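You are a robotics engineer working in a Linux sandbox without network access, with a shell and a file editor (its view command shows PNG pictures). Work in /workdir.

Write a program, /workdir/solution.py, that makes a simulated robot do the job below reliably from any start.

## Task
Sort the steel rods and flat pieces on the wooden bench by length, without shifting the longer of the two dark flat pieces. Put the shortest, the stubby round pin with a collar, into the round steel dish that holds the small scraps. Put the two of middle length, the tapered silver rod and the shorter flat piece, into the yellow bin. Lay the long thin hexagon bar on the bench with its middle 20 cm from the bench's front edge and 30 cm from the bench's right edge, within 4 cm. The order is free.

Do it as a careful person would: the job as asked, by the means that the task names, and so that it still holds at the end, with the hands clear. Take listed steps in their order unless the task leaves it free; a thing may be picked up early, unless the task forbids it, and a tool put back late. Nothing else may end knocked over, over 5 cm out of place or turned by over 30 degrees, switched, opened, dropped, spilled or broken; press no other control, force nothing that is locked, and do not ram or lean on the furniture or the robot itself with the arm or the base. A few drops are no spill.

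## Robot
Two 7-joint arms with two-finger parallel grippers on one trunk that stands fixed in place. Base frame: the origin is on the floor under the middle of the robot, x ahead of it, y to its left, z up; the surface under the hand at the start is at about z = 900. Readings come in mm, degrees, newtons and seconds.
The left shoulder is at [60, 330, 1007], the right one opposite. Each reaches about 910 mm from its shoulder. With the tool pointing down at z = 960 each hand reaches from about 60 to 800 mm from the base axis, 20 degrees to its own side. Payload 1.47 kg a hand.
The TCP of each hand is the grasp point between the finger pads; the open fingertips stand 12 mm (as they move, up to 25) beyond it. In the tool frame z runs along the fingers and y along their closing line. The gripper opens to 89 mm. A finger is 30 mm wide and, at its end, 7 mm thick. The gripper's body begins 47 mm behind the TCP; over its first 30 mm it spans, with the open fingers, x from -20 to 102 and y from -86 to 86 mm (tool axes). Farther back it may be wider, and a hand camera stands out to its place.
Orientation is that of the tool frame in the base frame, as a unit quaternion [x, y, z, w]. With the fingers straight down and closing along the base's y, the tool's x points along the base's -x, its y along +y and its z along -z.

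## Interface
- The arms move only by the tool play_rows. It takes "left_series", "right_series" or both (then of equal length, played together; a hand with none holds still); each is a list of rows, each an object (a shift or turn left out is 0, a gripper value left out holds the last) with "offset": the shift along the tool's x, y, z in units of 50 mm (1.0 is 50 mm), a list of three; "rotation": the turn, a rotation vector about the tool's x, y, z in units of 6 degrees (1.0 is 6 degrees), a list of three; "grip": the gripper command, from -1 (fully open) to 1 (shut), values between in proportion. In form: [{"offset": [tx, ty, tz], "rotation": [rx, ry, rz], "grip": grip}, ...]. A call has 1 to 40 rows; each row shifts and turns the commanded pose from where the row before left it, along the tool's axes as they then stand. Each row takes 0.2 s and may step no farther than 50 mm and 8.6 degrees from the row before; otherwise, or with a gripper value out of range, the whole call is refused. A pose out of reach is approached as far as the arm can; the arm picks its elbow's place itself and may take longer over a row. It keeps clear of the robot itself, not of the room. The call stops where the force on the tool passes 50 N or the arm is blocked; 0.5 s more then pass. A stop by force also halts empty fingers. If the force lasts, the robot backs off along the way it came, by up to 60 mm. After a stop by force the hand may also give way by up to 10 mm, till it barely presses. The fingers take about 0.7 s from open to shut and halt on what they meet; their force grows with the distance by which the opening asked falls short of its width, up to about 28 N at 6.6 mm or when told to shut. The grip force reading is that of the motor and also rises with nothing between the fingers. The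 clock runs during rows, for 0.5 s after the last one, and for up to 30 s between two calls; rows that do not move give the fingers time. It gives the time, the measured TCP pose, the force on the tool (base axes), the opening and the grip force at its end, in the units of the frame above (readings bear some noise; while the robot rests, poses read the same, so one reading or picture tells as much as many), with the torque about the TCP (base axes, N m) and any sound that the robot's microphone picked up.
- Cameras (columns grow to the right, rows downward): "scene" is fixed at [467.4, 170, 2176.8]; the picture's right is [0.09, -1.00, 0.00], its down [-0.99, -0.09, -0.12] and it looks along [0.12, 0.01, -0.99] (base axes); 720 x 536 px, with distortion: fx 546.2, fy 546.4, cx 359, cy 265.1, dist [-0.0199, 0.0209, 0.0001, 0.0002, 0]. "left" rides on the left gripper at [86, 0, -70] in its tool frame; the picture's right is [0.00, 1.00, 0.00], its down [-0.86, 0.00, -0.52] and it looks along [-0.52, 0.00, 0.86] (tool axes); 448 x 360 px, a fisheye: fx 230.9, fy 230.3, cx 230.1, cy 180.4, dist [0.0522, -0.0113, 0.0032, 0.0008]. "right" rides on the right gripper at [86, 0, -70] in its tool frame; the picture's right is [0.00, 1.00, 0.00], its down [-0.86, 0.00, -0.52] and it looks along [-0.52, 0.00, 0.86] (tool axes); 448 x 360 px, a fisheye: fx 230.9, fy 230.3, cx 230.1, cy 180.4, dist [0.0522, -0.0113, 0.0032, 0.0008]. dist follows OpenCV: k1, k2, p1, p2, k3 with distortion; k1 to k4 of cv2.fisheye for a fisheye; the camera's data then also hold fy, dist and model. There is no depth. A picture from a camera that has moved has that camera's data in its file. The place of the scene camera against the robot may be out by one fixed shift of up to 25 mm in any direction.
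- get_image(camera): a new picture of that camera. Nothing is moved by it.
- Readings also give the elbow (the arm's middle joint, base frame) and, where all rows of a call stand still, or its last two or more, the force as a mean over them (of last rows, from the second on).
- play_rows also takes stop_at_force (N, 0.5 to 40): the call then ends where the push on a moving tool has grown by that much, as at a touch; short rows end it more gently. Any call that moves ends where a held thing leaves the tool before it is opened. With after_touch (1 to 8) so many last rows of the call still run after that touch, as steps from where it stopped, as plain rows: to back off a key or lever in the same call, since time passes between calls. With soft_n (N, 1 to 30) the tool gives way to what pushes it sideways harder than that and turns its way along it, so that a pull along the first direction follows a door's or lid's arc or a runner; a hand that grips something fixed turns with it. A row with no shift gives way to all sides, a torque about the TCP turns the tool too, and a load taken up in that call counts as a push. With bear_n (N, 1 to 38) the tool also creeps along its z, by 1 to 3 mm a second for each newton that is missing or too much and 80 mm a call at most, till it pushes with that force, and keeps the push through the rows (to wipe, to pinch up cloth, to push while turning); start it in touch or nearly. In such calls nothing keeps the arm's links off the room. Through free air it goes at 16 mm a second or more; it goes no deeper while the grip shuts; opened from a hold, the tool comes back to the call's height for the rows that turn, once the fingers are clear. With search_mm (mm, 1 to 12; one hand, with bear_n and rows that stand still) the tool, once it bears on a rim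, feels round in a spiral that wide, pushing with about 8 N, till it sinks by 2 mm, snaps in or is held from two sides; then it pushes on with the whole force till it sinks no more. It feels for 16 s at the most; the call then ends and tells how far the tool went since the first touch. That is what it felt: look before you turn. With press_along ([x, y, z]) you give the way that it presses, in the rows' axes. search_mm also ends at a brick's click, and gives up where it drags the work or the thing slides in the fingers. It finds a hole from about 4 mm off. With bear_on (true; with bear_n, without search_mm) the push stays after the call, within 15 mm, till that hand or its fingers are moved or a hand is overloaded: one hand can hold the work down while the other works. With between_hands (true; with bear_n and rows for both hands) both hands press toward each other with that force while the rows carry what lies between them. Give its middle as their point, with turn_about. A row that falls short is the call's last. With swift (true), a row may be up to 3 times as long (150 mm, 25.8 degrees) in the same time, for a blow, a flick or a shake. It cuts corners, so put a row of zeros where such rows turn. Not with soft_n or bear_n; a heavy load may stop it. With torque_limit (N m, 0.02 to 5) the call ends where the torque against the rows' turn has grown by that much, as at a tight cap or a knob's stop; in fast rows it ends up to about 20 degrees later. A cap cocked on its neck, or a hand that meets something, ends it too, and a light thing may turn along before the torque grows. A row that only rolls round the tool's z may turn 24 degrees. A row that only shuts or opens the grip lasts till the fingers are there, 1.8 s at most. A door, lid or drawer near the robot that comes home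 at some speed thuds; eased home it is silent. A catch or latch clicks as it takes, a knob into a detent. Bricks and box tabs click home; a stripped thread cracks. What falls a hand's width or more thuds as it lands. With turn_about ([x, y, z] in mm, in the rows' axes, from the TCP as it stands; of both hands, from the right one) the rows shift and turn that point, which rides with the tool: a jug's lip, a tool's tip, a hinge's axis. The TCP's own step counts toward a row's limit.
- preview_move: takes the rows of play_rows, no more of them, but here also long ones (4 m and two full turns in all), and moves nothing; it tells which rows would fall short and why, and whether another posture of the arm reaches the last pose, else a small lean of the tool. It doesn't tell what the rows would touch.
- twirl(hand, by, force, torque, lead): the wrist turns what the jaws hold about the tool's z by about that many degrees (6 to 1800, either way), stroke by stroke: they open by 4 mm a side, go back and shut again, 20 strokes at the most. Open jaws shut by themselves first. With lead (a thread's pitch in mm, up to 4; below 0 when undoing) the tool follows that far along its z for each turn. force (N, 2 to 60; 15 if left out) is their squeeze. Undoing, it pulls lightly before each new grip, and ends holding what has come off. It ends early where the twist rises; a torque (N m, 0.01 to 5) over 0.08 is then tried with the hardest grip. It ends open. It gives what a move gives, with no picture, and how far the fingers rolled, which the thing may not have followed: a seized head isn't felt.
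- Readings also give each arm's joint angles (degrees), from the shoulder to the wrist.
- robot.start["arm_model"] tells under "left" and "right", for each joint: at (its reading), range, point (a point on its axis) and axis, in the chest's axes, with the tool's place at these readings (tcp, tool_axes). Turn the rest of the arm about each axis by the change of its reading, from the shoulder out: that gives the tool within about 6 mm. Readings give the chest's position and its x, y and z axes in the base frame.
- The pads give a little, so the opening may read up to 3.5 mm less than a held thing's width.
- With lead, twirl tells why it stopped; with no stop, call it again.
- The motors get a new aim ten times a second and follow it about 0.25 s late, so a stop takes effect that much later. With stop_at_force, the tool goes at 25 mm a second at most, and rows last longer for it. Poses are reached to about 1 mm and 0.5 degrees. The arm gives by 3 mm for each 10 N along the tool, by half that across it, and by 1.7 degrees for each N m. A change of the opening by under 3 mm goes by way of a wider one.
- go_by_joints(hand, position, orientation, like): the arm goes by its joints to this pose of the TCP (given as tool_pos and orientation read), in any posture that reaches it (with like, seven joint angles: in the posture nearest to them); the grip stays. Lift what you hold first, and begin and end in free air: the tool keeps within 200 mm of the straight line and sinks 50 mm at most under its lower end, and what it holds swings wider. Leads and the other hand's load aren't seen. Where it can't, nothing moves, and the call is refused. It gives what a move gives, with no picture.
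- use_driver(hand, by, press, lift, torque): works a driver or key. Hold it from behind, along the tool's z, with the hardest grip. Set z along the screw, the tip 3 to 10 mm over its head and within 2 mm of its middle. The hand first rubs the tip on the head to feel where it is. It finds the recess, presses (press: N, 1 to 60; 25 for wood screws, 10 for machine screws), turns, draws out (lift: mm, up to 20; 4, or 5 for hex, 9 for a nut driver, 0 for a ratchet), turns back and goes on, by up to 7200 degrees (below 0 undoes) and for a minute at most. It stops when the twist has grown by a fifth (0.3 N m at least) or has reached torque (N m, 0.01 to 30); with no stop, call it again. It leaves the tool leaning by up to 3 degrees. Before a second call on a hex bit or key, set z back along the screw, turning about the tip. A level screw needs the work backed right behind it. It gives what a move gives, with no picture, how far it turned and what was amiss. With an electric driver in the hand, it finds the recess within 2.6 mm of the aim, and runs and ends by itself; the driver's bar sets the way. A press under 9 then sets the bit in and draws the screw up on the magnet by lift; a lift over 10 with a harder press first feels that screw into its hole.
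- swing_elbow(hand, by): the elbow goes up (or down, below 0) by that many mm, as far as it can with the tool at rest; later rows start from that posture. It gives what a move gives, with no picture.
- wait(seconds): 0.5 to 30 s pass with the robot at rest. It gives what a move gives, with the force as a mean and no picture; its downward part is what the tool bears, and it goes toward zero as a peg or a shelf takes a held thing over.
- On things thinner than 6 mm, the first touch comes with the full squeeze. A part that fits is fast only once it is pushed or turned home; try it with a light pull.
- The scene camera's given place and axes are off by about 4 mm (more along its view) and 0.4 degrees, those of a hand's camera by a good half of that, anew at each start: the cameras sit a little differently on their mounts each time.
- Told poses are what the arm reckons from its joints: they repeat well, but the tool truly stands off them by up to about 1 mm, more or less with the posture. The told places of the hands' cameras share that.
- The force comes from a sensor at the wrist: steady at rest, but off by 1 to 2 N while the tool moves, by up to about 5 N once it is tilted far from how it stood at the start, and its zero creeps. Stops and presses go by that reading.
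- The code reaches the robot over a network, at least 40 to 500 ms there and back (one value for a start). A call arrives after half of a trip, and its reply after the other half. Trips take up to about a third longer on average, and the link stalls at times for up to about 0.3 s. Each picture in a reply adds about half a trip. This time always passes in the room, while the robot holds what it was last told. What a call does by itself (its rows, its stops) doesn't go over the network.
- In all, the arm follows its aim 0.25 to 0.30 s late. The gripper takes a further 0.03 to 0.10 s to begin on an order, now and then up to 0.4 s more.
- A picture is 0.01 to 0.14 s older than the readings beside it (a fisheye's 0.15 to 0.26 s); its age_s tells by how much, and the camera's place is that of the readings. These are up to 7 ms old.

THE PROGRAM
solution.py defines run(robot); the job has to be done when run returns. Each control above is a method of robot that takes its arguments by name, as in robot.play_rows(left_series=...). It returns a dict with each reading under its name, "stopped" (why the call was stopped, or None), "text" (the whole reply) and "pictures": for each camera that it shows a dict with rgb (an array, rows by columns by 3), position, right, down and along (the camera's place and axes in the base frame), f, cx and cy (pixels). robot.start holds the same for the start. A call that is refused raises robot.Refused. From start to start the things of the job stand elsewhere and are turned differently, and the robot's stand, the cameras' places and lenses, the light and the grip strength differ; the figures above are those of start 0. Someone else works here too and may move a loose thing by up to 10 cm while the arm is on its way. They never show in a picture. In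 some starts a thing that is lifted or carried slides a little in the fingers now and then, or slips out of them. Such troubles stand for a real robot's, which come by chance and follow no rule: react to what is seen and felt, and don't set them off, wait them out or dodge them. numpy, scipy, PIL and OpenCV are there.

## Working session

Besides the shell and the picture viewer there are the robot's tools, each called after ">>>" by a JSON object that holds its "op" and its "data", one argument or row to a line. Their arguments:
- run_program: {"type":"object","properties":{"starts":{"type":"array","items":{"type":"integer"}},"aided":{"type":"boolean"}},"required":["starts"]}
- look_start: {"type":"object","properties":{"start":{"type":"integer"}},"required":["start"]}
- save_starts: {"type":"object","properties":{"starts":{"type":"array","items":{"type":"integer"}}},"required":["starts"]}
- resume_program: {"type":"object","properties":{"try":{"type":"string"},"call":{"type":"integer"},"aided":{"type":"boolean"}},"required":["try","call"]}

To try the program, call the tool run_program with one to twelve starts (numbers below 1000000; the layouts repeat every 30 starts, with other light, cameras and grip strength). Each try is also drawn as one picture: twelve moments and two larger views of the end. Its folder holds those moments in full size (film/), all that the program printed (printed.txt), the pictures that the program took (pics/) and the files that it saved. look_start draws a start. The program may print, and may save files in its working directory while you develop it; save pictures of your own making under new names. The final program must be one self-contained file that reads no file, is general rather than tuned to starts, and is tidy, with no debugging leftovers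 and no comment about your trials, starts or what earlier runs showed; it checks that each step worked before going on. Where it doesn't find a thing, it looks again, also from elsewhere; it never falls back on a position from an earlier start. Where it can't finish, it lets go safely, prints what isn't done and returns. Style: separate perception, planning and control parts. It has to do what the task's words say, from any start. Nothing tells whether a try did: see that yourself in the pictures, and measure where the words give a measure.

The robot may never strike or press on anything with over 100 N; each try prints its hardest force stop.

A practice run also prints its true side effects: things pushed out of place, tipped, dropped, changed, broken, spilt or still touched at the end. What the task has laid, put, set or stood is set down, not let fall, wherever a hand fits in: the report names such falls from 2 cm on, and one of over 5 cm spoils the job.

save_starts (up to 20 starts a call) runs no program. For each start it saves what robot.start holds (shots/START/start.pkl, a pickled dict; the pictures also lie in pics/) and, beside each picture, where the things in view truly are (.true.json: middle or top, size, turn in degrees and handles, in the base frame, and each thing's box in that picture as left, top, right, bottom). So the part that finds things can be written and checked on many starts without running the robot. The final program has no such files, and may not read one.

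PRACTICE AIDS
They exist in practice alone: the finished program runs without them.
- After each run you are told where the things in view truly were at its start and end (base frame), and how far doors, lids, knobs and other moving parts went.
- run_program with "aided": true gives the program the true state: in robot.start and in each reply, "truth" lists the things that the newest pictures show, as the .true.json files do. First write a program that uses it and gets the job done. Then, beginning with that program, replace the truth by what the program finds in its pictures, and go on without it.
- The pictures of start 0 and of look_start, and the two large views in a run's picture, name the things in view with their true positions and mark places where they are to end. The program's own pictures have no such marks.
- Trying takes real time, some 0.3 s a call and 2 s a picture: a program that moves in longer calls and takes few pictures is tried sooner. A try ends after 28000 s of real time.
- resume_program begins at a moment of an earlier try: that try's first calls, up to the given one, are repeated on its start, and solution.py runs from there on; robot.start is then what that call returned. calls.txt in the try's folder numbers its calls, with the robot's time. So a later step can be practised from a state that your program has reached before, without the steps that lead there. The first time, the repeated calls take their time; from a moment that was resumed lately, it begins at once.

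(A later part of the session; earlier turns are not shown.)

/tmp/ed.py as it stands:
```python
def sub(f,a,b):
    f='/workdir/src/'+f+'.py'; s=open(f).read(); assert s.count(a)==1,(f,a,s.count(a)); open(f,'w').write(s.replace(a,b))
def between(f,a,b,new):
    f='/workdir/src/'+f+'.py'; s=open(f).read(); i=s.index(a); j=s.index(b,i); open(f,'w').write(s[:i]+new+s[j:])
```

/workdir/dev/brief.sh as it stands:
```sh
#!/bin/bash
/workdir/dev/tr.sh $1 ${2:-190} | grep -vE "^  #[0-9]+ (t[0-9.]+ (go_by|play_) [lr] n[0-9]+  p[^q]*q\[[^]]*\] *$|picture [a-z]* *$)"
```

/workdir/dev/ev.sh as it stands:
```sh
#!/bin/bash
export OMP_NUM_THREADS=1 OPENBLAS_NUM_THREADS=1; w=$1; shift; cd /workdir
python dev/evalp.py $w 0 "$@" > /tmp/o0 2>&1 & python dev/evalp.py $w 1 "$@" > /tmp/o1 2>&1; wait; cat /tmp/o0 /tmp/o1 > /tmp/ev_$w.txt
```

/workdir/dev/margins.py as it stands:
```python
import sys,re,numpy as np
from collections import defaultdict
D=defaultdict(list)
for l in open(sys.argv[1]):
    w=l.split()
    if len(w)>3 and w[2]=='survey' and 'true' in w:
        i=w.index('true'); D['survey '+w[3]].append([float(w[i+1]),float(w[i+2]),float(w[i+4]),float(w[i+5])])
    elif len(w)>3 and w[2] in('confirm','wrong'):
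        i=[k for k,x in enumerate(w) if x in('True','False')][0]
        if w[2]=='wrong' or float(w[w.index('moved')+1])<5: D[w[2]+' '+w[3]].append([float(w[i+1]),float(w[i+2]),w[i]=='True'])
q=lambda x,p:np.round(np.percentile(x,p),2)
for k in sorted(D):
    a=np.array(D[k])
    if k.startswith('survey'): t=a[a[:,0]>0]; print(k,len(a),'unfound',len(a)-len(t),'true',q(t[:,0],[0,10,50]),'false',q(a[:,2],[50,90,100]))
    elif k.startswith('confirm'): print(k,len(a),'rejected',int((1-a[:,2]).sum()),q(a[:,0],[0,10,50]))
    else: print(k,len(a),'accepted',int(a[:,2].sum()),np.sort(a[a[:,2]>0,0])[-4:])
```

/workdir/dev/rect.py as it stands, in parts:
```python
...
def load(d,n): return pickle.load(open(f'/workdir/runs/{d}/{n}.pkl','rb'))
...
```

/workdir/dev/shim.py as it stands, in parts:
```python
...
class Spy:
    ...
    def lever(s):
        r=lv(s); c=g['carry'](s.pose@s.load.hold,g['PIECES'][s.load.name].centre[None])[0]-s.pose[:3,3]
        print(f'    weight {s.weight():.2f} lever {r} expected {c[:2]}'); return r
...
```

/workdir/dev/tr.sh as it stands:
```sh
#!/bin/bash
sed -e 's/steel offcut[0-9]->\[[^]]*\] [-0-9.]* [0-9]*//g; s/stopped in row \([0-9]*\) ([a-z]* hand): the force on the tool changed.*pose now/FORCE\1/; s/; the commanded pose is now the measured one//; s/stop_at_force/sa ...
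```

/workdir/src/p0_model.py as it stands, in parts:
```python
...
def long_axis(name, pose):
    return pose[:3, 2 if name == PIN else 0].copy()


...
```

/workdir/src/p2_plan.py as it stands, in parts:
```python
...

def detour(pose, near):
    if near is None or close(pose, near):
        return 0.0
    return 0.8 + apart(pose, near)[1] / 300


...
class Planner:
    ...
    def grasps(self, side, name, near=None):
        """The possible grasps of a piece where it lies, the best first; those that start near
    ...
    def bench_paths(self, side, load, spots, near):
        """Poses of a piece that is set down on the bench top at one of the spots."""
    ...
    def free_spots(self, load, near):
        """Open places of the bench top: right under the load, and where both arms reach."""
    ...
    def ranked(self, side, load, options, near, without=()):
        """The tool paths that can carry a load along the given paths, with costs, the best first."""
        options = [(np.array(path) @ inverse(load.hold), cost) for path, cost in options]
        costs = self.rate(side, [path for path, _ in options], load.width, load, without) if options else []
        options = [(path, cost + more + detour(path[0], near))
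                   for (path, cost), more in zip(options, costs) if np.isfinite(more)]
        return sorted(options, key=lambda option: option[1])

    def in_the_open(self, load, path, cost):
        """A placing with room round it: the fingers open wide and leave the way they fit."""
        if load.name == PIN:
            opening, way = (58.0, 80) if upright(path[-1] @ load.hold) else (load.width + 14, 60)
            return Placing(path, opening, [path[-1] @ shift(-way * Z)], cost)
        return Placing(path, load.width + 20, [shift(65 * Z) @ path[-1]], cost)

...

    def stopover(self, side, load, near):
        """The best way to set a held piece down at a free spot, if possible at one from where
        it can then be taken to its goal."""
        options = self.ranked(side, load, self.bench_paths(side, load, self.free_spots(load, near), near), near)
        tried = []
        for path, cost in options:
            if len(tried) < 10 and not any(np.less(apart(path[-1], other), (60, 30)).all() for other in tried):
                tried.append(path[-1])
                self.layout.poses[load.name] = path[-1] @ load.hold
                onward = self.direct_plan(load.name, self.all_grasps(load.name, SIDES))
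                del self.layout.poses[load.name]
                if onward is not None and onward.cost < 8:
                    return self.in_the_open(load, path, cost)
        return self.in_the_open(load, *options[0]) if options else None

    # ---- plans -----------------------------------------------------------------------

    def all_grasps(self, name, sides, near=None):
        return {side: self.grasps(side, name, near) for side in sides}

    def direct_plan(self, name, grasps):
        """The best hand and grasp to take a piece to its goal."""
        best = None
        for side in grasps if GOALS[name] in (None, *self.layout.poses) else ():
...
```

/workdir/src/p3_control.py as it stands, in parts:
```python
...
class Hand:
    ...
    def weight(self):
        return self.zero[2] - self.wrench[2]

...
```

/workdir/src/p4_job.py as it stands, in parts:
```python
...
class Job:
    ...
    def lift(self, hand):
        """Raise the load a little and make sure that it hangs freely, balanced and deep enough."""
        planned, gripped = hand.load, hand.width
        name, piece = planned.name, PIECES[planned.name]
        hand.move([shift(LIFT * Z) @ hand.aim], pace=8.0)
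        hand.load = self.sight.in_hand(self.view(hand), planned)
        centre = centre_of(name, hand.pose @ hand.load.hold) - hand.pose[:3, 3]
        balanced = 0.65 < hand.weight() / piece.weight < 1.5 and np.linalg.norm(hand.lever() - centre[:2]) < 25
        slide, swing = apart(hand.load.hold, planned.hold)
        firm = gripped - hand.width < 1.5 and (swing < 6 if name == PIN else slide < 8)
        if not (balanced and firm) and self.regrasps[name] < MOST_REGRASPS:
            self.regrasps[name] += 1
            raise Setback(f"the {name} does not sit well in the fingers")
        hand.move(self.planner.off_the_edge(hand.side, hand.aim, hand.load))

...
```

>>> {"op": "run_program", "data": {
  "starts": [19,25,27,10],
  "aided": true
}}

```text
start 19: the program ran to its end; ended at 355 s after 170 calls; force stops 0; side effects: none; picture: runs/014_start19/film.png
truly, at the start (base frame, mm): locating pin middle [504.0, 203.0, 955.0], turned -83.0 degrees; scrap dish middle [789.0, 118.0, 921.0], turned 154.0 degrees; drift pin middle [330.0, 108.0, 914.0], turned 1.0 degrees; offcut bin middle [488.0, 378.0, 962.0], turned 53.0 degrees; sawn flat bar middle [503.0, -41.0, 912.0], turned -90.0 degrees; hexagon bar middle [470.0, -190.0, 910.0], turned -180.0 degrees; fitting bench top top [575.0, -70.0, 900.0], turned -90.0 degrees; flat bar middle [470.0, -10.0, 904.0], turned -180.0 degrees
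truly, at the end (base frame, mm): locating pin middle [789.0, 119.0, 969.0], turned -70.0 degrees; scrap dish middle [789.0, 118.0, 921.0], turned 154.0 degrees; drift pin middle [493.0, 379.0, 928.0], turned -38.0 degrees; offcut bin middle [489.0, 380.0, 962.0], turned 53.0 degrees; sawn flat bar middle [491.0, 381.0, 909.0], turned -38.0 degrees; hexagon bar middle [448.0, -400.0, 910.0], turned -135.0 degrees; fitting bench top top [575.0, -70.0, 900.0], turned -90.0 degrees; flat bar middle [470.0, -10.0, 904.0], turned -180.0 degrees; vice jaw middle [255.0, 670.0, 970.0], slid to -0.0 (shut 0.0, open 80.0); vice screw bar middle [180.0, 670.0, 946.0], turned to -0.0 degrees (shut 0.0, open 200.0)
truly, parts that move: vice jaw slides from 0 (shut) to 80 (open) mm: -0 at the start, -0 to -0 on the way, -0 at the end; vice screw bar turns from 0 (shut) to 200 (open) degrees: -0 at the start, -0 to -0 on the way, -0 at the end
PLAN collared pin right final 2.34 tilt 50
PLAN shorter flat piece left final 4.02 tilt 0
PLAN tapered rod left final 1.68 tilt 0
PLAN hexagon bar right final 0.0 tilt 0
Done: the collared pin is at its goal.
Done: the shorter flat piece is at its goal.
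Done: the tapered rod is at its goal.
Done: the hexagon bar is at its goal.

start 25: the program ran to its end; ended at 410 s after 221 calls; force stops 0; side effects: none; picture: runs/014_start25/film.png
truly, at the start (base frame, mm): locating pin middle [696.0, 18.0, 955.0], turned -98.0 degrees; scrap dish middle [848.0, 188.0, 921.0], turned -40.0 degrees; drift pin middle [599.0, 269.0, 914.0], turned 8.0 degrees; offcut bin middle [555.0, 474.0, 962.0], turned -148.0 degrees; sawn flat bar middle [553.0, 59.0, 912.0], turned -90.0 degrees; hexagon bar middle [511.0, -187.0, 910.0], turned 91.0 degrees; fitting bench top top [625.0, 30.0, 900.0], turned -90.0 degrees; flat bar middle [520.0, 90.0, 904.0], turned 180.0 degrees
truly, at the end (base frame, mm): locating pin middle [845.0, 189.0, 969.0], turned -71.0 degrees; scrap dish middle [848.0, 188.0, 921.0], turned -40.0 degrees; drift pin middle [561.0, 473.0, 928.0], turned -58.0 degrees; offcut bin middle [560.0, 469.0, 962.0], turned -148.0 degrees; sawn flat bar middle [560.0, 469.0, 909.0], turned 122.0 degrees; hexagon bar middle [498.0, -297.0, 910.0], turned 91.0 degrees; fitting bench top top [625.0, 30.0, 900.0], turned -90.0 degrees; flat bar middle [520.0, 90.0, 904.0], turned 180.0 degrees; vice jaw middle [305.0, 770.0, 970.0], slid to -0.0 (shut 0.0, open 80.0); vice screw bar middle [230.0, 770.0, 946.0], turned to -0.0 degrees (shut 0.0, open 200.0)
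truly, parts that move: vice jaw slides from 0 (shut) to 80 (open) mm: -0 at the start, -0 to -0 on the way, -0 at the end; vice screw bar turns from 0 (shut) to 200 (open) degrees: -0 at the start, -0 to -0 on the way, -0 at the end
PLAN collared pin left final 1.76 tilt 40
PLAN shorter flat piece left final 4.18 tilt 0
Looking again: the shorter flat piece has slipped from the fingers.
PLAN shorter flat piece left final 4.28 tilt 0
PLAN tapered rod left final 2.25 tilt 14
PLAN hexagon bar right final 0.0 tilt 0
Done: the collared pin is at its goal.
Done: the shorter flat piece is at its goal.
Done: the tapered rod is at its goal.
Done: the hexagon bar is at its goal.

start 27: the program ran to its end; ended at 1214 s after 482 calls; force stops 0; side effects: none; picture: runs/014_start27/film.png
truly, at the start (base frame, mm): locating pin middle [647.0, 102.0, 955.0], turned 73.0 degrees; scrap dish middle [901.0, 57.0, 921.0], turned 109.0 degrees; drift pin middle [431.0, -194.0, 914.0], turned -177.0 degrees; offcut bin middle [613.0, 289.0, 962.0], turned 25.0 degrees; sawn flat bar middle [602.0, -91.0, 912.0], turned -90.0 degrees; hexagon bar middle [570.0, -240.0, 910.0], turned 180.0 degrees; fitting bench top top [675.0, -120.0, 900.0], turned -90.0 degrees; flat bar middle [570.0, -60.0, 904.0], turned 180.0 degrees
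truly, at the end (base frame, mm): locating pin middle [899.0, 58.0, 969.0], turned 169.0 degrees; scrap dish middle [901.0, 57.0, 921.0], turned 109.0 degrees; drift pin middle [615.0, 295.0, 928.0], turned 114.0 degrees; offcut bin middle [614.0, 289.0, 962.0], turned 25.0 degrees; sawn flat bar middle [615.0, 290.0, 909.0], turned -65.0 degrees; hexagon bar middle [547.0, -442.0, 910.0], turned 144.0 degrees; fitting bench top top [675.0, -120.0, 900.0], turned -90.0 degrees; flat bar middle [570.0, -60.0, 904.0], turned 180.0 degrees; vice jaw middle [355.0, 620.0, 970.0], slid to -0.0 (shut 0.0, open 80.0); vice screw bar middle [280.0, 620.0, 946.0], turned to -0.0 degrees (shut 0.0, open 200.0)
truly, parts that move: vice jaw slides from 0 (shut) to 80 (open) mm: -0 at the start, -0 to -0 on the way, -0 at the end; vice screw bar turns from 0 (shut) to 200 (open) degrees: -0 at the start, -0 to -0 on the way, -0 at the end
PLAN shorter flat piece left final 4.89 tilt 14
PLAN tapered rod left final 3.67 tilt 7
PLAN hexagon bar right final 0.0 tilt 0
Looking again: the hexagon bar has slipped from the fingers.
PLAN hexagon bar right final 0.0 tilt 0
PLAN collared pin right RELAY 0.65 tilt 45
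PLAN collared pin right RELAY 0.66 tilt 45
PLAN collared pin right RELAY 0.67 tilt 45
Looking again: the collared pin does not sit well in the fingers.
PLAN collared pin right RELAY 0.68 tilt 45
PLAN collared pin right RELAY 0.68 tilt 45
PLAN collared pin right RELAY 0.64 tilt 45
PLAN collared pin right RELAY 0.7 tilt 45
PLAN collared pin right RELAY 0.65 tilt 45
PLAN collared pin right RELAY 0.68 tilt 45
Looking again: the collared pin is not seen as it was set down.
PLAN collared pin left final 10.98 tilt 55
Looking again: the collared pin is not seen as it was set down.
Done: the collared pin is at its goal.
Done: the shorter flat piece is at its goal.
Done: the tapered rod is at its goal.
Done: the hexagon bar is at its goal.

start 10: the program ran to its end; ended at 380 s after 204 calls; force stops 0; side effects: none; picture: runs/014_start10/film.png
truly, at the start (base frame, mm): locating pin middle [696.0, 79.0, 955.0], turned -128.0 degrees; scrap dish middle [836.0, 103.0, 921.0], turned 83.0 degrees; drift pin middle [327.0, 221.0, 914.0], turned 101.0 degrees; offcut bin middle [532.0, 271.0, 962.0], turned 154.0 degrees; sawn flat bar middle [552.0, -91.0, 912.0], turned -90.0 degrees; hexagon bar middle [520.0, -240.0, 910.0], turned 180.0 degrees; fitting bench top top [625.0, -120.0, 900.0], turned -90.0 degrees; flat bar middle [520.0, -60.0, 904.0], turned 180.0 degrees
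truly, at the end (base frame, mm): locating pin middle [835.0, 103.0, 969.0], turned -148.0 degrees; scrap dish middle [836.0, 103.0, 921.0], turned 83.0 degrees; drift pin middle [533.0, 271.0, 928.0], turned 64.0 degrees; offcut bin middle [532.0, 270.0, 962.0], turned 154.0 degrees; sawn flat bar middle [534.0, 269.0, 909.0], turned 64.0 degrees; hexagon bar middle [498.0, -446.0, 910.0], turned -135.0 degrees; fitting bench top top [625.0, -120.0, 900.0], turned -90.0 degrees; flat bar middle [520.0, -60.0, 904.0], turned 180.0 degrees; vice jaw middle [305.0, 620.0, 970.0], slid to -0.0 (shut 0.0, open 80.0); vice screw bar middle [230.0, 620.0, 946.0], turned to -0.0 degrees (shut 0.0, open 200.0)
truly, parts that move: vice jaw slides from 0 (shut) to 80 (open) mm: -0 at the start, -0 to -0 on the way, -0 at the end; vice screw bar turns from 0 (shut) to 200 (open) degrees: -0 at the start, -0 to -0 on the way, -0 at the end
PLAN collared pin left final 1.88 tilt 40
PLAN shorter flat piece left final 4.06 tilt 0
PLAN tapered rod left final 2.16 tilt 14
PLAN hexagon bar right final 0.0 tilt 0
Done: the collared pin is at its goal.
Done: the shorter flat piece is at its goal.
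Done: the tapered rod is at its goal.
Done: the hexagon bar is at its goal.
```

```bash
cd /workdir && dev/brief.sh 014_start27 170 | grep -vE "wait|in_hand|weight|touch|FORCE|saf" | sed -n '1,12p;30,150p' | cut -c1-160
```

```text
    [0] find_bench 0.2s [ 349.5 -743.5  900. ]
    [1] survey 23.1s 12 views; MISSING []
        yellow  [615. 290. 963.] -66/0 s0.64 err[1.5 2.5 0.5]
        longer  [570. -58. 904.] -0/0 s0.68 err[0.2 1.9 0. ]
        scrap d [902.  58. 921.] -0/0 s0.60 err[1.1 0.9 0. ]
        hexagon [ 571. -239.  910.] -0/0 s0.59 err[ 0.9  0.6 -0.5]
        shorter [603. -90. 911.] 90/4 s0.81 err[ 1.3  1.2 -0.6]
        tapered [ 432. -192.  914.] -178/0 s0.70 err[0.6 1.7 0. ]
        collare [647. 103. 955.] -144/0 s0.63 err[0.5 0.5 0. ]
PLAN shorter flat piece left final 4.89 tilt 14
    [2] confirm 0.2s True shorter [602. -90. 912.] 90/4 s0.86 err[-0.1  1.3 -0.5]
    [3] confirm 0.2s True shorter [602. -88. 912.] 90/4 s0.86 err[0.1 3.1 0.1]
  #83 t176.2 play_ l n4  p[633.6, 247, 1076.4] w31.7 F[0.2, -0.1, -5.6] q[  7  18  -2  77   7  81 119]  drift pin->[613, 292, 1061] 115.0 0
    [12] in_place 0.0s True yellow  [615. 292. 963.] -66/0 s0.79 err[1.6 4.7 0.5]
    [13] confirm 0.3s True tapered [617. 297. 929.] 113/0 s0.70 err[2.  1.9 0.8]
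PLAN hexagon bar right final 0.0 tilt 0
    [14] confirm 0.2s True hexagon [ 570. -240.  910.] -0/0 s0.49 err[ 0.2  0.2 -0.5]
    [15] confirm 0.2s True hexagon [ 570. -240.  910.] -0/0 s0.44 err[ 0.2 -0.3 -0.5]
  #107 t222.6 play_ r n6  p[569.8, -239.9, 966.6] w21.6 F[0.2, 0.5, -10.8] q[  9   9   1 106   0  65  10]  hexagon bar->[570, -240, 950] 180.0 0
  #109 t226.4 play_ r n12  p[556.6, -417, 970.6] w0.0 F[-0.3, -0.1, 0.7] q[  0   6 -10 109   1  65  28] stopped in row 12 (right hand): the held thing left the 
Looking again: the hexagon bar has slipped from the fingers.
    [17] survey 24.8s 11 views; MISSING []
        yellow  [617. 290. 963.] -66/0 s0.64 err[1.9 2.6 0.8]
        longer  [571. -58. 904.] -0/0 s0.68 err[ 0.6  1.6 -0. ]
        scrap d [903.  58. 921.] -0/0 s0.59 err[2.1 1.2 0. ]
        hexagon [ 572. -341.  910.] 159/0 s0.57 err[ 1.2  1.5 -0.5]
        shorter [617. 292. 909.] 115/0 s0.70 err[1.7 1.7 0. ]
        tapered [616. 297. 927.] 115/0 s0.63 err[ 1.   1.6 -1. ]
        collare [648. 104. 955.] -171/0 s0.62 err[0.6 1.9 0. ]
PLAN hexagon bar right final 0.0 tilt 0
    [18] confirm 0.2s True hexagon [ 573. -342.  909.] 159/0 s0.67 err[ 1.5 -0.1 -0.5]
    [19] confirm 0.2s True hexagon [ 572. -343.  909.] 158/0 s0.66 err[ 1.4 -0.5 -0.6]
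  #156 t323.6 play_ r n6  p[572.7, -342.7, 966] w22.0 F[-0.7, 0.3, -10] q[ -1   8   0 107   0  65  20]  hexagon bar->[570, -342, 949] 159.0 0
  #158 t326.4 play_ r n6  p[550.2, -443.6, 971.4] w22.0 F[-0.4, 0.5, -9.9] q[ -7   6  -6 109   1  65  23]  hexagon bar->[548, -442, 955] 144.0 0
    [22] confirm 0.3s True hexagon [ 550. -444.  910.] 144/0 s0.80 err[ 3.  -1.6 -0.4]
PLAN collared pin right RELAY 0.65 tilt 45
    [23] confirm 0.4s True collare [647. 102. 955.] -171/0 s0.76 err[0.3 0.3 0. ]
    [24] confirm 0.2s True collare [647. 102. 955.] -171/0 s0.83 err[ 0.2 -0.4  0.3]
  #178 t362.1 play_ r n6  p[640.7, 95.2, 995.4] w23.6 F[1.3, 0.8, -4] q[ 36  25   1  99  32  15 -40]  locating pin->[646, 102, 995] 73.0 0
  #180 t383.0 play_ r n4  p[642.4, 94.3, 1000.4] w23.6 F[1.1, 0.7, -3.6] q[ 25  26  11  94  39  25 -59]  locating pin->[646, 102, 1000] 86.0 0
    [27] confirm 0.2s True collare [647. 103. 955.] 133/0 s0.76 err[0.7 1.1 0.2]
PLAN collared pin right RELAY 0.66 tilt 45
    [28] confirm 0.3s True collare [647. 103. 955.] 133/0 s0.77 err[0.6 1.1 0.1]
    [29] confirm 0.2s True collare [647. 102. 955.] 133/0 s0.85 err[0.5 0.1 0.5]
  #196 t429.0 play_ r n6  p[639.9, 96, 995.2] w23.9 F[1.3, 0.9, -3.6] q[ 37  25   0  98  33  15 -41]  locating pin->[646, 103, 994] 86.0 0
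  #198 t445.9 play_ r n4  p[641.8, 94, 1000.7] w23.9 F[1.9, 1.3, -3.4] q[ 25  26  10  94  40  25 -60]  locating pin->[646, 102, 1000] 99.0 1
    [32] confirm 0.2s True collare [645. 104. 955.] -72/0 s0.74 err[0.4 0.7 0.8]
PLAN collared pin right RELAY 0.67 tilt 45
    [33] confirm 0.3s True collare [646. 104. 955.] -72/0 s0.75 err[0.9 0.5 0.7]
    [34] confirm 0.2s True collare [646. 103. 955.] -73/0 s0.87 err[ 0.5 -0.4  0.7]
  #214 t490.0 play_ r n6  p[639.4, 95.6, 995.8] w23.9 F[1.5, 0.9, -3.6] q[ 37  24   0  98  34  16 -41]  locating pin->[646, 103, 995] 99.0 0
Looking again: the collared pin does not sit well in the fingers.
  #216 t510.4 play_ r n4  p[641.1, 94.2, 1000.4] w23.9 F[1.1, 1, -2.8] q[ 27  26   8  94  40  25 -60]  locating pin->[646, 103, 1000] 112.0 0
    [37] confirm 0.3s True collare [645. 104. 955.] 157/0 s0.75 err[0.4 0.5 0.8]
    [38] survey 18.6s 11 views; MISSING []
        yellow  [615. 291. 963.] -65/0 s0.61 err[0.6 3.8 0.5]
        longer  [571. -58. 904.] -0/0 s0.67 err[ 0.8  1.6 -0. ]
        scrap d [902.  58. 921.] -0/0 s0.56 err[1.4 0.9 0. ]
        hexagon [ 548. -440.  910.] 144/0 s0.54 err[ 1.3  1.6 -0.5]
        shorter [617. 292. 909.] 115/0 s0.75 err[1.5 1.7 0. ]
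        tapered [614. 295. 927.] 116/0 s0.67 err[-0.8  0.3 -1.2]
        collare [646. 104. 955.] 157/0 s0.66 err[0.8 1.  0.8]
PLAN collared pin right RELAY 0.68 tilt 45
    [39] confirm 0.3s True collare [645. 104. 955.] 157/0 s0.77 err[0.4 0.5 0.8]
    [40] confirm 0.2s True collare [646. 103. 955.] 157/0 s0.83 err[ 0.7 -0.3  0.8]
  #271 t631.4 play_ r n6  p[638.8, 95.8, 995.9] w23.6 F[1.7, 1.1, -3.7] q[ 37  24  -1  99  34  15 -41]  locating pin->[645, 103, 995] 112.0 0
  #273 t649.4 play_ r n4  p[640.9, 94.3, 1000.4] w23.6 F[1.3, 1.4, -2.6] q[ 26  26   9  94  41  26 -61]  locating pin->[646, 103, 999] 125.0 0
    [43] confirm 0.3s True collare [645. 104. 956.] -141/0 s0.76 err[-0.3  0.1  1.6]
PLAN collared pin right RELAY 0.68 tilt 45
    [44] confirm 0.3s True collare [645. 104. 956.] -141/0 s0.78 err[-0.1  0.2  1.5]
    [45] confirm 0.2s True collare [645. 103. 955.] -141/0 s0.81 err[ 0.4 -0.7  1. ]
  #289 t693.9 play_ r n6  p[638.2, 97.1, 996.7] w23.9 F[1.8, 0.8, -3.6] q[ 37  24   0  98  33  16 -41]  locating pin->[645, 105, 995] 125.0 0
  #291 t714.9 play_ r n4  p[640.6, 95, 1000.2] w23.9 F[1.5, 1, -2.9] q[ 26  26   9  94  40  25 -60]  locating pin->[645, 104, 999] 138.0 0
    [48] confirm 0.3s True collare [644. 105. 956.] 109/0 s0.72 err[0.3 0.9 1.7]
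PLAN collared pin right RELAY 0.64 tilt 45
    [49] confirm 0.3s True collare [645. 104. 956.] 109/0 s0.77 err[1.2 0.4 1.5]
    [50] confirm 0.2s True collare [645. 104. 955.] 109/0 s0.84 err[ 0.7 -0.1  0.9]
  #307 t761.7 play_ r n6  p[639.2, 97.2, 995.6] w23.9 F[1.8, 0.8, -2.9] q[ 37  25   0  98  34  15 -41]  locating pin->[645, 104, 995] 138.0 0
  #309 t781.8 play_ r n4  p[641.6, 95, 999.5] w23.9 F[2, 0.4, -2.7] q[ 26  26   9  94  41  25 -61]  locating pin->[646, 103, 999] 151.0 0
    [53] confirm 0.3s True collare [645. 105. 955.] -146/0 s0.78 err[0.1 0.8 0.8]
PLAN collared pin right RELAY 0.7 tilt 45
    [54] confirm 0.3s True collare [645. 104. 955.] -146/0 s0.76 err[-0.1  0.3  0.8]
    [55] confirm 0.2s True collare [645. 104. 955.] -146/0 s0.83 err[ 0.3 -0.   0.8]
  #325 t823.5 play_ r n6  p[638.3, 96.3, 995.8] w23.6 F[1.2, 1.3, -3.1] q[ 36  24   0  99  34  15 -41]  locating pin->[645, 104, 994] 151.0 0
  #327 t843.0 play_ r n4  p[640.2, 95.1, 1000.3] w23.6 F[1.7, 1, -3] q[ 26  26   9  94  40  25 -60]  locating pin->[645, 104, 999] 163.0 0
    [58] confirm 0.3s True collare [644. 105. 956.] -24/0 s0.74 err[0.5 0.6 1.4]
PLAN collared pin right RELAY 0.65 tilt 45
    [59] confirm 0.3s True collare [645. 104. 956.] -24/0 s0.77 err[0.7 0.1 1.3]
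    [60] confirm 0.2s True collare [645. 104. 955.] -24/0 s0.86 err[ 0.6 -0.3  0.9]
  #343 t887.3 play_ r n6  p[637.5, 95.8, 996.1] w23.6 F[1.2, 1.4, -2.8] q[ 37  24   0  99  34  15 -42]  locating pin->[644, 104, 995] 164.0 0
  #345 t907.8 play_ r n4  p[640, 95.3, 1000.4] w23.6 F[1.2, 1, -2.9] q[ 26  26   9  94  40  25 -60]  locating pin->[645, 105, 999] 176.0 0
    [63] confirm 0.2s True collare [645. 105. 956.] -141/0 s0.75 err[-0.5  0.9  1.2]
PLAN collared pin right RELAY 0.68 tilt 45
    [64] confirm 0.2s True collare [645. 104. 956.] -141/0 s0.77 err[-0.1 -0.   1.2]
    [65] confirm 0.2s True collare [645. 104. 955.] -141/0 s0.85 err[-0.2  0.   1. ]
  #361 t954.3 play_ r n6  p[638.3, 96.3, 994.9] w23.6 F[1.7, 0.6, -3.3] q[ 37  24   0  99  34  15 -41]  locating pin->[642, 101, 979] -177.0 13
  #363 t977.5 play_ r n4  p[640.1, 96.1, 998.9] w23.6 F[1.2, 2, -3.4] q[ 26  26   9  94  40  25 -60]  locating pin->[642, 101, 984] -164.0 13
  #365 t998.5 play_ r n1  p[640.2, 94.9, 1010.1] w23.6 F[1.7, 1.5, -2.5] q[ 25  25  10  94  42  25 -62]  locating pin->[643, 100, 995] -164.0 12
  #371 t1008.0 play_ r n1  p[639.7, 96, 970.9] w38.0 F[2, 0.9, 0] q[ 23  28  14  96  45  20 -67]  locating pin->[638, 92, 955] -159.0 1
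    [68] confirm 0.3s False collare [647. 106. 962.] 139/0 s0.29 err[ 9.9 14.2  7.4]
Looking again: the collared pin is not seen as it was set down.
    [69] survey 18.2s 11 views; MISSING []
        yellow  [616. 290. 963.] -66/0 s0.82 err[0.9 2.9 0.6]
        longer  [570. -58. 904.] -0/0 s0.65 err[ 0.5  1.5 -0. ]
        scrap d [902.  59. 921.] -0/0 s0.56 err[ 1.2  1.9 -0. ]
        hexagon [ 548. -441.  910.] 144/0 s0.55 err[ 1.1  1.1 -0.5]
        shorter [616. 291. 909.] 114/0 s0.82 err[0.8 1.2 0. ]
        tapered [615. 296. 924.] 115/1 s0.67 err[-0.2  1.3 -3.7]
        collare [638.  93. 955.] -151/0 s0.65 err[0.9 1.  0. ]
PLAN collared pin left final 10.98 tilt 55
    [70] confirm 0.2s True collare [640.  94. 954.] -151/0 s0.68 err[ 2.6  1.6 -0.1]
    [71] confirm 0.2s True collare [639.  92. 954.] -151/0 s0.82 err[ 2.   0.2 -0. ]
  #420 t1099.7 play_ l n6  p[634.8, 90.6, 995.2] w23.6 F[0.4, 0.1, -4.3] q[ 38  17  -2 104 -66  56 108]  locating pin->[637, 92, 995] -158.0 0
  #422 t1102.5 play_ l n5  p[711.9, 66, 991.4] w23.6 F[0.4, 0.2, -4.1] q[ 30  25  -1  95 -63  37  89]  locating pin->[714, 66, 991] -176.0 4
  #423 t1104.2 play_ l n5  p[781.9, 62.8, 1012] w23.6 F[0.5, -0.1, -4.3] q[ 20  33   1  85 -61  18  70]  locating pin->[784, 62, 1012] 167.0 0
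    [74] in_place 0.0s True scrap d [902.  59. 921.] 0/0 s0.71 err[ 0.9  1.7 -0. ]
  #429 t1116.9 play_ l n4  p[896, 59.3, 986.3] w23.6 F[0.7, 0.3, -4.1] q[ 18  62   2  45 -50  20  62]  locating pin->[898, 59, 982] 173.0 9
  #434 t1126.1 play_ l n3  p[896.2, 58.9, 994] w23.6 F[0.7, 0, -4.1] q[ 18  62   2  44 -50  20  62]  locating pin->[899, 58, 989] 173.0 8
  #435 t1127.7 play_ l n4  p[896.5, 58.8, 985.8] w23.6 F[0.9, -0.3, -4.3] q[ 16  66  10  36 -44  29  44]  locating pin->[898, 58, 981] 169.0 0
  #438 t1132.8 play_ l n4  p[896.2, 59.1, 986.3] w23.6 F[0.6, 0.1, -4.1] q[ 18  63   2  44 -49  20  61]  locating pin->[899, 58, 977] 173.0 8
  #443 t1140.4 play_ l n3  p[896.2, 59.3, 997.4] w23.6 F[0.8, 0.3, -4] q[ 18  62   2  44 -49  20  61]  locating pin->[899, 58, 988] 173.0 8
  #444 t1142.0 play_ l n3  p[896.8, 58.4, 983.2] w23.6 F[1.3, 0.2, -4.3] q[ 17  66   8  36 -44  29  44]  locating pin->[899, 58, 974] 169.0 0
    [75] confirm 0.3s False collare [901.  58. 978.] 169/0 s0.36 err[2.4 0.5 9.8]
Looking again: the collared pin is not seen as it was set down.
    [76] survey 19.1s 11 views; MISSING []
        yellow  [616. 292. 963.] -66/0 s0.62 err[1.3 4.4 0.5]
        longer  [571. -58. 904.] -0/0 s0.77 err[ 1.3  2.2 -0. ]
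        scrap d [901.  58. 921.] 0/0 s0.62 err[ 0.5  0.9 -0. ]
        hexagon [ 548. -439.  910.] 144/0 s0.54 err[ 1.4  2.6 -0.5]
        shorter [616. 292. 909.] 115/0 s0.76 err[1.4 2.3 0. ]
        tapered [613. 295. 925.] 118/1 s0.56 err[-2.4 -0.1 -2.7]
        collare [900.  59. 969.] -169/0 s0.50 err[0.9 0.9 0. ]
Done: the collared pin is at its goal.
```

View /workdir/runs/014_start27/film.png

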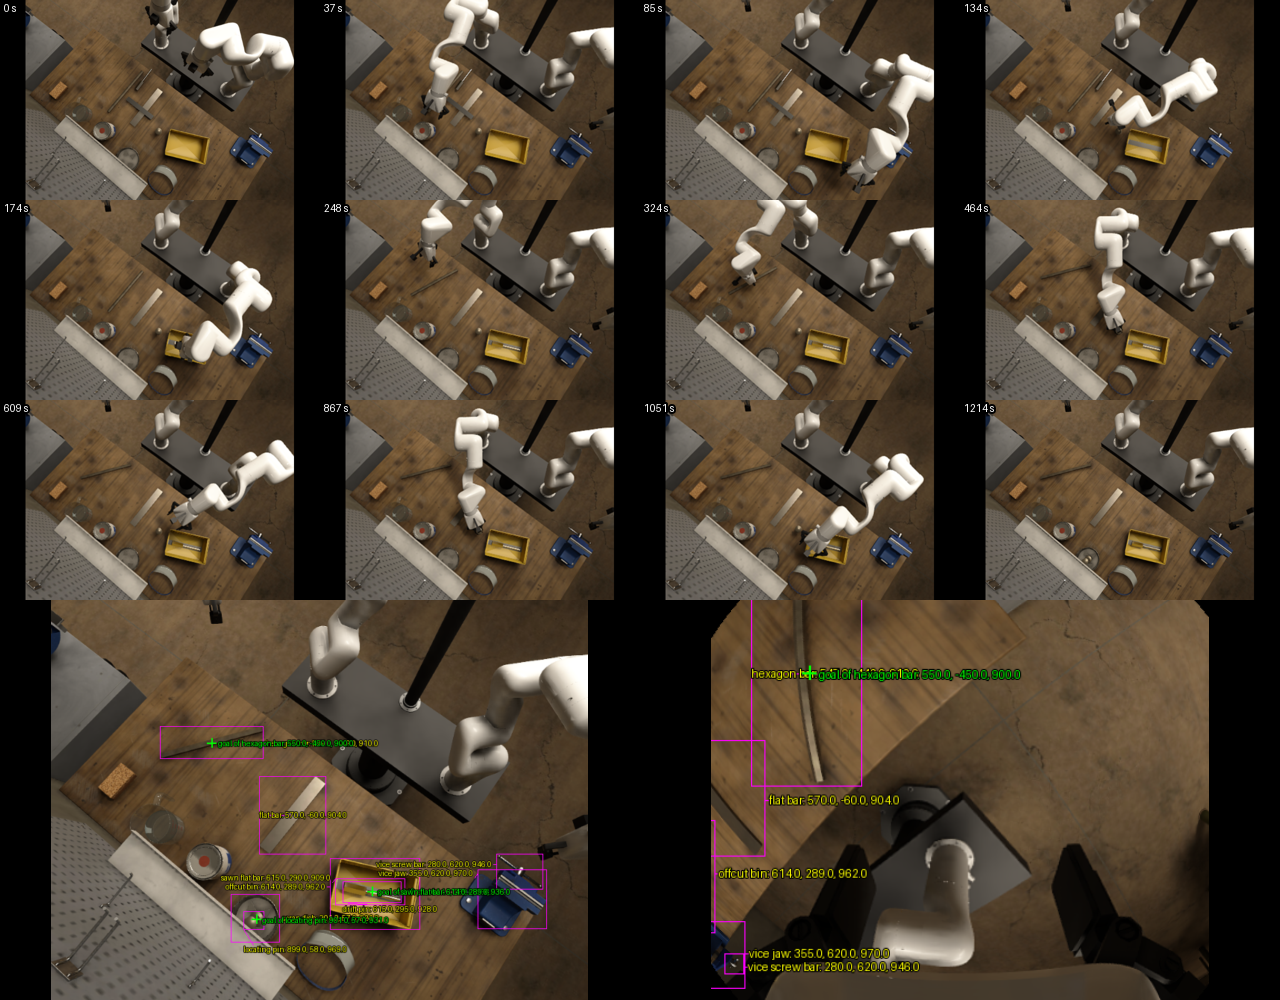

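```bash
cd /workdir && PYTHONPATH=/tmp python - <<'E'
from ed import *
between('p2_plan','    def stopover(','    # ---- plans ---','''    def stopover(self, side, load, near):
        """The best way to set a held piece down at a free spot, counting what it will cost to
        take it from there to its goal."""
        name, tried = load.name, []
        for path, cost in self.ranked(side, load, self.bench_paths(side, load, self.free_spots(load, near), near), near):
            pose = path[-1] @ load.hold
            if any(alike(name, pose, other) for _, other, _ in tried):
                continue
            self.layout.poses[name] = pose
            onward = self.direct_plan(name, self.all_grasps(name, SIDES))
            del self.layout.poses[name]
            tried.append((cost + (50 if onward is None else onward.cost), pose, self.in_the_open(load, path, cost)))
            if len(tried) == 10 or onward is not None and onward.cost < 8:
                break
        return min(tried, key=lambda entry: entry[0])[2] if tried else None

''')
sub('p2_plan','def detour(','''def alike(name, a, b):
    """Whether two poses of a piece offer much the same grasps."""
    return np.linalg.norm(a[:3, 3] - b[:3, 3]) < 60 and long_axis(name, a) @ long_axis(name, b) > 0.85


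def detour(''')
E
dev/tr.sh 014_start27 150 | grep -B4 "does not sit" | cut -c1-170; for r in 014_start19 014_start25 014_start10 014_start27; do echo $r; grep -E "weight|touch" runs/$r/trace.txt | tr -s ' ' | tr '\n' ';' | cut -c1-1500; echo; done; dev/brief.sh 014_start25 200 | grep -A22 "PLAN shorter" | head -40 | cut -c1-190
```

```text
  #214 t490.0 play_ r n6  p[639.4, 95.6, 995.8] w23.9 F[1.5, 0.9, -3.6] q[ 37  24   0  98  34  16 -41]  locating pin->[646, 103, 995] 99.0 0
  #215 picture right
    [35] in_hand 0.6s [-31.8  -0.   46. ] was [-31.8  -0.   46. ] collare [646. 103. 995.] 57/0 s0.79 err[0.  0.1 0.8]
    weight 5.00 lever [-16.  -4.] expected [6.6 7.5]
Looking again: the collared pin does not sit well in the fingers.
014_start19
 weight 4.30 lever [9.3 4.7] expected [7.4 1.3]; touch 1.7; weight 5.10 lever [-5.9 9.8] expected [ 0. 13.]; touch 6.4; weight 5.10 lever [ 0. -5.9] expected [-0. -0.]; touch 4.5; weight 10.90 lever [ 3.7 -6.4] expected [ 0. -0.]; touch 2.1;

014_start25
 weight 4.50 lever [ 0. -0.] expected [ 9.9 -7.7]; touch -0.4; weight 5.60 lever [-1.8 23.2] expected [-0.1 12.9]; touch 3.5; weight 5.30 lever [ 5.7 -0. ] expected [11.9 1.7]; touch -0.2; weight 10.60 lever [3.8 1.9] expected [-0. -0.]; touch 0.4;

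014_start10
 weight 4.60 lever [21.7 2.2] expected [12.5 0.7]; touch 7.6; touch 3.2; touch -0.1; touch 2.6; touch 1.6; touch -0.1; weight 4.80 lever [ 4.2 10.4] expected [ 0.1 13. ]; touch 3.7; weight 5.50 lever [7.3 9.1] expected [ 0.8 -4. ]; touch 3.5; weight 10.50 lever [-1.9 2.9] expected [-0. -0.1]; touch 5.6;

014_start27
 weight 4.70 lever [-4.3 -0. ] expected [-0. 8.3]; touch 5.1; weight 5.40 lever [-9.3 -3.7] expected [-6.1 -0.4]; touch 0.6; weight 11.10 lever [ 6.3 -0.9] expected [-0.1 -0.1]; weight 10.50 lever [-5.7 -2.9] expected [-0. -0.]; touch -0.3; weight 4.70 lever [0. 4.3] expected [6.6 7.5]; touch 0.2; weight 4.50 lever [-8.9 2.2] expected [6.6 7.5]; touch 0.7; weight 5.00 lever [-16. -4.] expected [6.6 7.5]; touch 0.7; weight 5.00 lever [ 6. -2.] expected [6.6 7.5]; touch 1.7; weight 4.90 lever [4.1 4.1] expected [6.6 7.5]; touch 1.7; weight 4.50 lever [ 20. -11.1] expected [6.6 7.5]; touch 0.8; weight 4.70 lever [-10.6 4.3] expected [6.6 7.5]; touch 1.4; weight 4.00 lever [5. 7.5] expected [6.6 7.5]; touch 1.2; weight 4.40 lever [18.2 -4.5] expected [6.6 7.5]; touch 7.6; weight 4.70 lever [-8.5 -2.1] expected [4.2 2.7]; touch 12.7; touch 5.2; touch 9.7; touch 9.9; touch 9.8;

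PLAN shorter flat piece left final 4.18 tilt 0
    [8] confirm 0.2s True shorter [556.  58. 911.] 90/4 s0.84 err[ 3.3 -0.6 -1.3]
  #68 t130.0 play_ l n14 {'saf': 4.0} p[556.3, 45.3, 925.5] w56.4 F[0.2, -0.4, 0.2] q[ 29  22   1  96  -1  63 -60] 
    [9] confirm 0.2s True shorter [556.  59. 912.] 90/4 s0.84 err[ 2.8 -0.3 -0.2]
  #71 t133.9 play_ l n6  p[556.6, 45.6, 966.8] w0.0 F[0.2, -0.3, -0.1] q[ 29  20   1  91  -1  69 -60] stopped in row 6 (left hand): the held thing left the tool
  #72 t135.0 wait l n0  p[556.6, 45.6, 966.7] w0.0 F[0.3, -0.4, 0.1] q[ 29  20   1  91  -1  69 -60] 
Looking again: the shorter flat piece has slipped from the fingers.
    [10] survey 25.9s 11 views; MISSING []
        yellow  [556. 475. 963.] 122/0 s0.77 err[ 1.7 -1.   0.8]
        longer  [521.  91. 904.] 0/0 s0.74 err[ 0.9  1.1 -0. ]
        scrap d [848. 189. 921.] 0/0 s0.55 err[ 0.4  1.2 -0. ]
        hexagon [ 513. -186.  910.] 91/0 s0.77 err[ 1.7  0.6 -0.5]
        shorter [558.  60. 910.] 90/5 s0.84 err[ 1.4  1.5 -1.8]
        tapered [599. 271. 914.] 8/0 s0.69 err[0.2 1.8 0. ]
        collare [846. 192. 968.] -45/0 s0.63 err[ 1.   2.7 -0.6]
PLAN shorter flat piece left final 4.28 tilt 0
    [11] confirm 0.2s True shorter [560.  58. 910.] 90/4 s0.84 err[ 3.4 -1.  -1.6]
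  #115 t220.6 play_ l n14 {'saf': 4.0} p[560.9, 44.2, 925.9] w56.0 F[-0.1, 0, 0.5] q[ 29  22   1  94   0  63 -60] 
    [12] confirm 0.2s True shorter [560.  59. 912.] 90/4 s0.81 err[ 3.2 -0.3 -0.5]
  #118 t224.1 play_ l n6  p[560.7, 45.1, 965.7] w30.0 F[0.1, -0.1, -5.1] q[ 29  21   1  90   0  69 -60]  sawn flat bar->[561, 60, 952] -90.0 4
    [13] in_hand 0.1s [-13.    0.   15.7] was [-13.    0.   15.7] shorter [561.  58. 950.] 90/4 s0.85 err[-0.4 -2.  -2. ]
    weight 5.60 lever [-1.8 23.2] expected [-0.1 12.9]
  #120 t227.9 play_ l n12  p[601, 143.7, 1012.9] w30.0 F[0.1, 0, -5.2] q[ 28  21  -8  82  -3  79 -22]  sawn flat bar->[590, 155, 1001] -42.0 9
  #121 t231.4 play_ l n14  p[617, 260.6, 1066.4] w30.0 F[0.5, -0.2, -4.9] q[ 26  22 -19  73  -5  90  19]  sawn flat bar->[601, 261, 1053] 11.0 13
  #123 t236.1 play_ l n14  p[600.1, 378.3, 1121.9] w30.0 F[0.4, -0.3, -5.1] q[ 12  22 -12  64 -13 101  63]  sawn flat bar->[592, 369, 1106] 64.0 16
  #125 t241.0 play_ l n15  p[550.4, 483.9, 1177.4] w30.0 F[0.1, -0.1, -4.7] q[  2  22 -12  55 -19 111 106]  sawn flat bar->[555, 477, 1159] 122.0 21
  #127 t243.7 play_ l n4  p[549.9, 484.5, 1108] w30.0 F[0.3, 0, -4.8] q[ -5  16  -2  76 -22  99 113]  sawn flat bar->[554, 477, 1089] 122.0 21
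    [14] in_hand 0.1s [-13.    0.   15.7] was [-13.    0.   15.7] shorter [ 553.  480. 1088.] -58/20 s0.92 err[-1.3  3.  -0.7]
    [15] in_place 0.0s True yellow  [556. 471. 963.] 122/0 s0.83 err[ 2.2 -4.5  0.8]
  #129 t244.9 play_ l n1  p[550.8, 480.3, 1107.8] w30.0 F[0.1, -0.1, -4.7] q[ -5  16  -2  75 -22 100 114]  sawn flat bar->[555, 473, 1089] 122.0 21
  #130 t252.7 play_ l n36 {'saf': 4.0} p[550.7, 480.1, 939.4] w30.0 F[0.2, -0.1, -4.8] q[-12  11  -3 108  -4  62 109]  offcut bin->[559, 468, 962] -148.0 0 sawn flat bar->[559, 468, 925] 122
  #131 t255.1 play_ l n23 {'saf': 2.5} p[550.9, 480, 929.9] w30.0 F[0.2, -0.2, -4.5] q[-12  11  -3 109  -5  61 109] FORCE8 li sawn flat bar->[559, 468, 915] 122.0 1
  #132 t256.2 wait l n0  p[551.1, 480, 930] w30.0 F[0.4, -0.2, -4.6] q[-12  11  -3 109  -5  61 109] 
    touch 3.5
  #134 t258.2 wait l n0  p[551.3, 480.2, 929.7] w30.0 F[0.9, 0.1, -0.7] q[-12  11  -3 109  -4  61 109] 
  #136 t260.2 wait l n0  p[551.3, 480.2, 929.6] w30.0 F[-0.1, 0, 3.2] q[-12  11  -3 109  -4  61 109] 
  #137 t262.3 play_ l n1  p[551.3, 480.2, 929.7] w34.4 F[0.1, -0.4, 0.5] q[-12  11  -3 109  -4  61 109]  sawn flat bar->[559, 468, 909] 122.0 0
    [16] confirm 0.3s True shorter [555. 469. 909.] -58/0 s0.94 err[-3.9  0.9  0. ]
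```

```bash
cd /workdir && time dev/ev.sh s 012 013 014; python dev/margins.py /tmp/ev_s.txt; grep -E "BAD|MISSING|Error" /tmp/ev_s.txt | cut -c1-150
```

```text
survey collare 44 unfound 0 true [0.48 0.48 0.58] false [0.35 0.44 0.48]
survey hexagon 44 unfound 0 true [0.52 0.54 0.64] false [0.28 0.41 0.45]
survey longer 44 unfound 0 true [0.58 0.65 0.7 ] false [0.44 0.51 0.62]
survey scrap 44 unfound 0 true [0.5  0.53 0.58] false [0.33 0.36 0.38]
survey shorter 44 unfound 0 true [0.62 0.68 0.79] false [0.51 0.66 0.69]
survey tapered 44 unfound 0 true [0.51 0.57 0.68] false [0.39 0.48 0.55]
survey yellow 44 unfound 0 true [0.57 0.61 0.69] false [0.34 0.42 0.56]
012_start15 22 survey tapered true 0.55 514 false 0.29 425 err [-5.1  2.8 -0. ] 177.8 BAD
013_start18 27 survey tapered true 0.58 431 false 0.47 376 err [ -4.4 -22.3  -0.7] 179.6 BAD
014_start27 76 survey tapered true 0.57 881 false 0.22 531 err [-2.5 -2.2  2.6] 177.3 BAD
real	7m36.145s
user	13m31.304s
sys	0m4.226s
```

```bash
cd /workdir && PYTHONPATH=/tmp python - <<'E'
from ed import *
sub('p4_job',"        balanced = 0.65 < hand.weight() / piece.weight < 1.5 and np.linalg.norm(hand.lever() - centre[:2]) < 25\n",
"        torque = piece.weight * np.linalg.norm(hand.lever() - centre[:2]) / 1000\n        balanced = 0.65 < hand.weight() / piece.weight < 1.5 and torque < 0.2\n")
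E
cat solution.py
```

```text
import sys
sys.path.insert(0,'/workdir/dev')
from shim import make
run=make()
```

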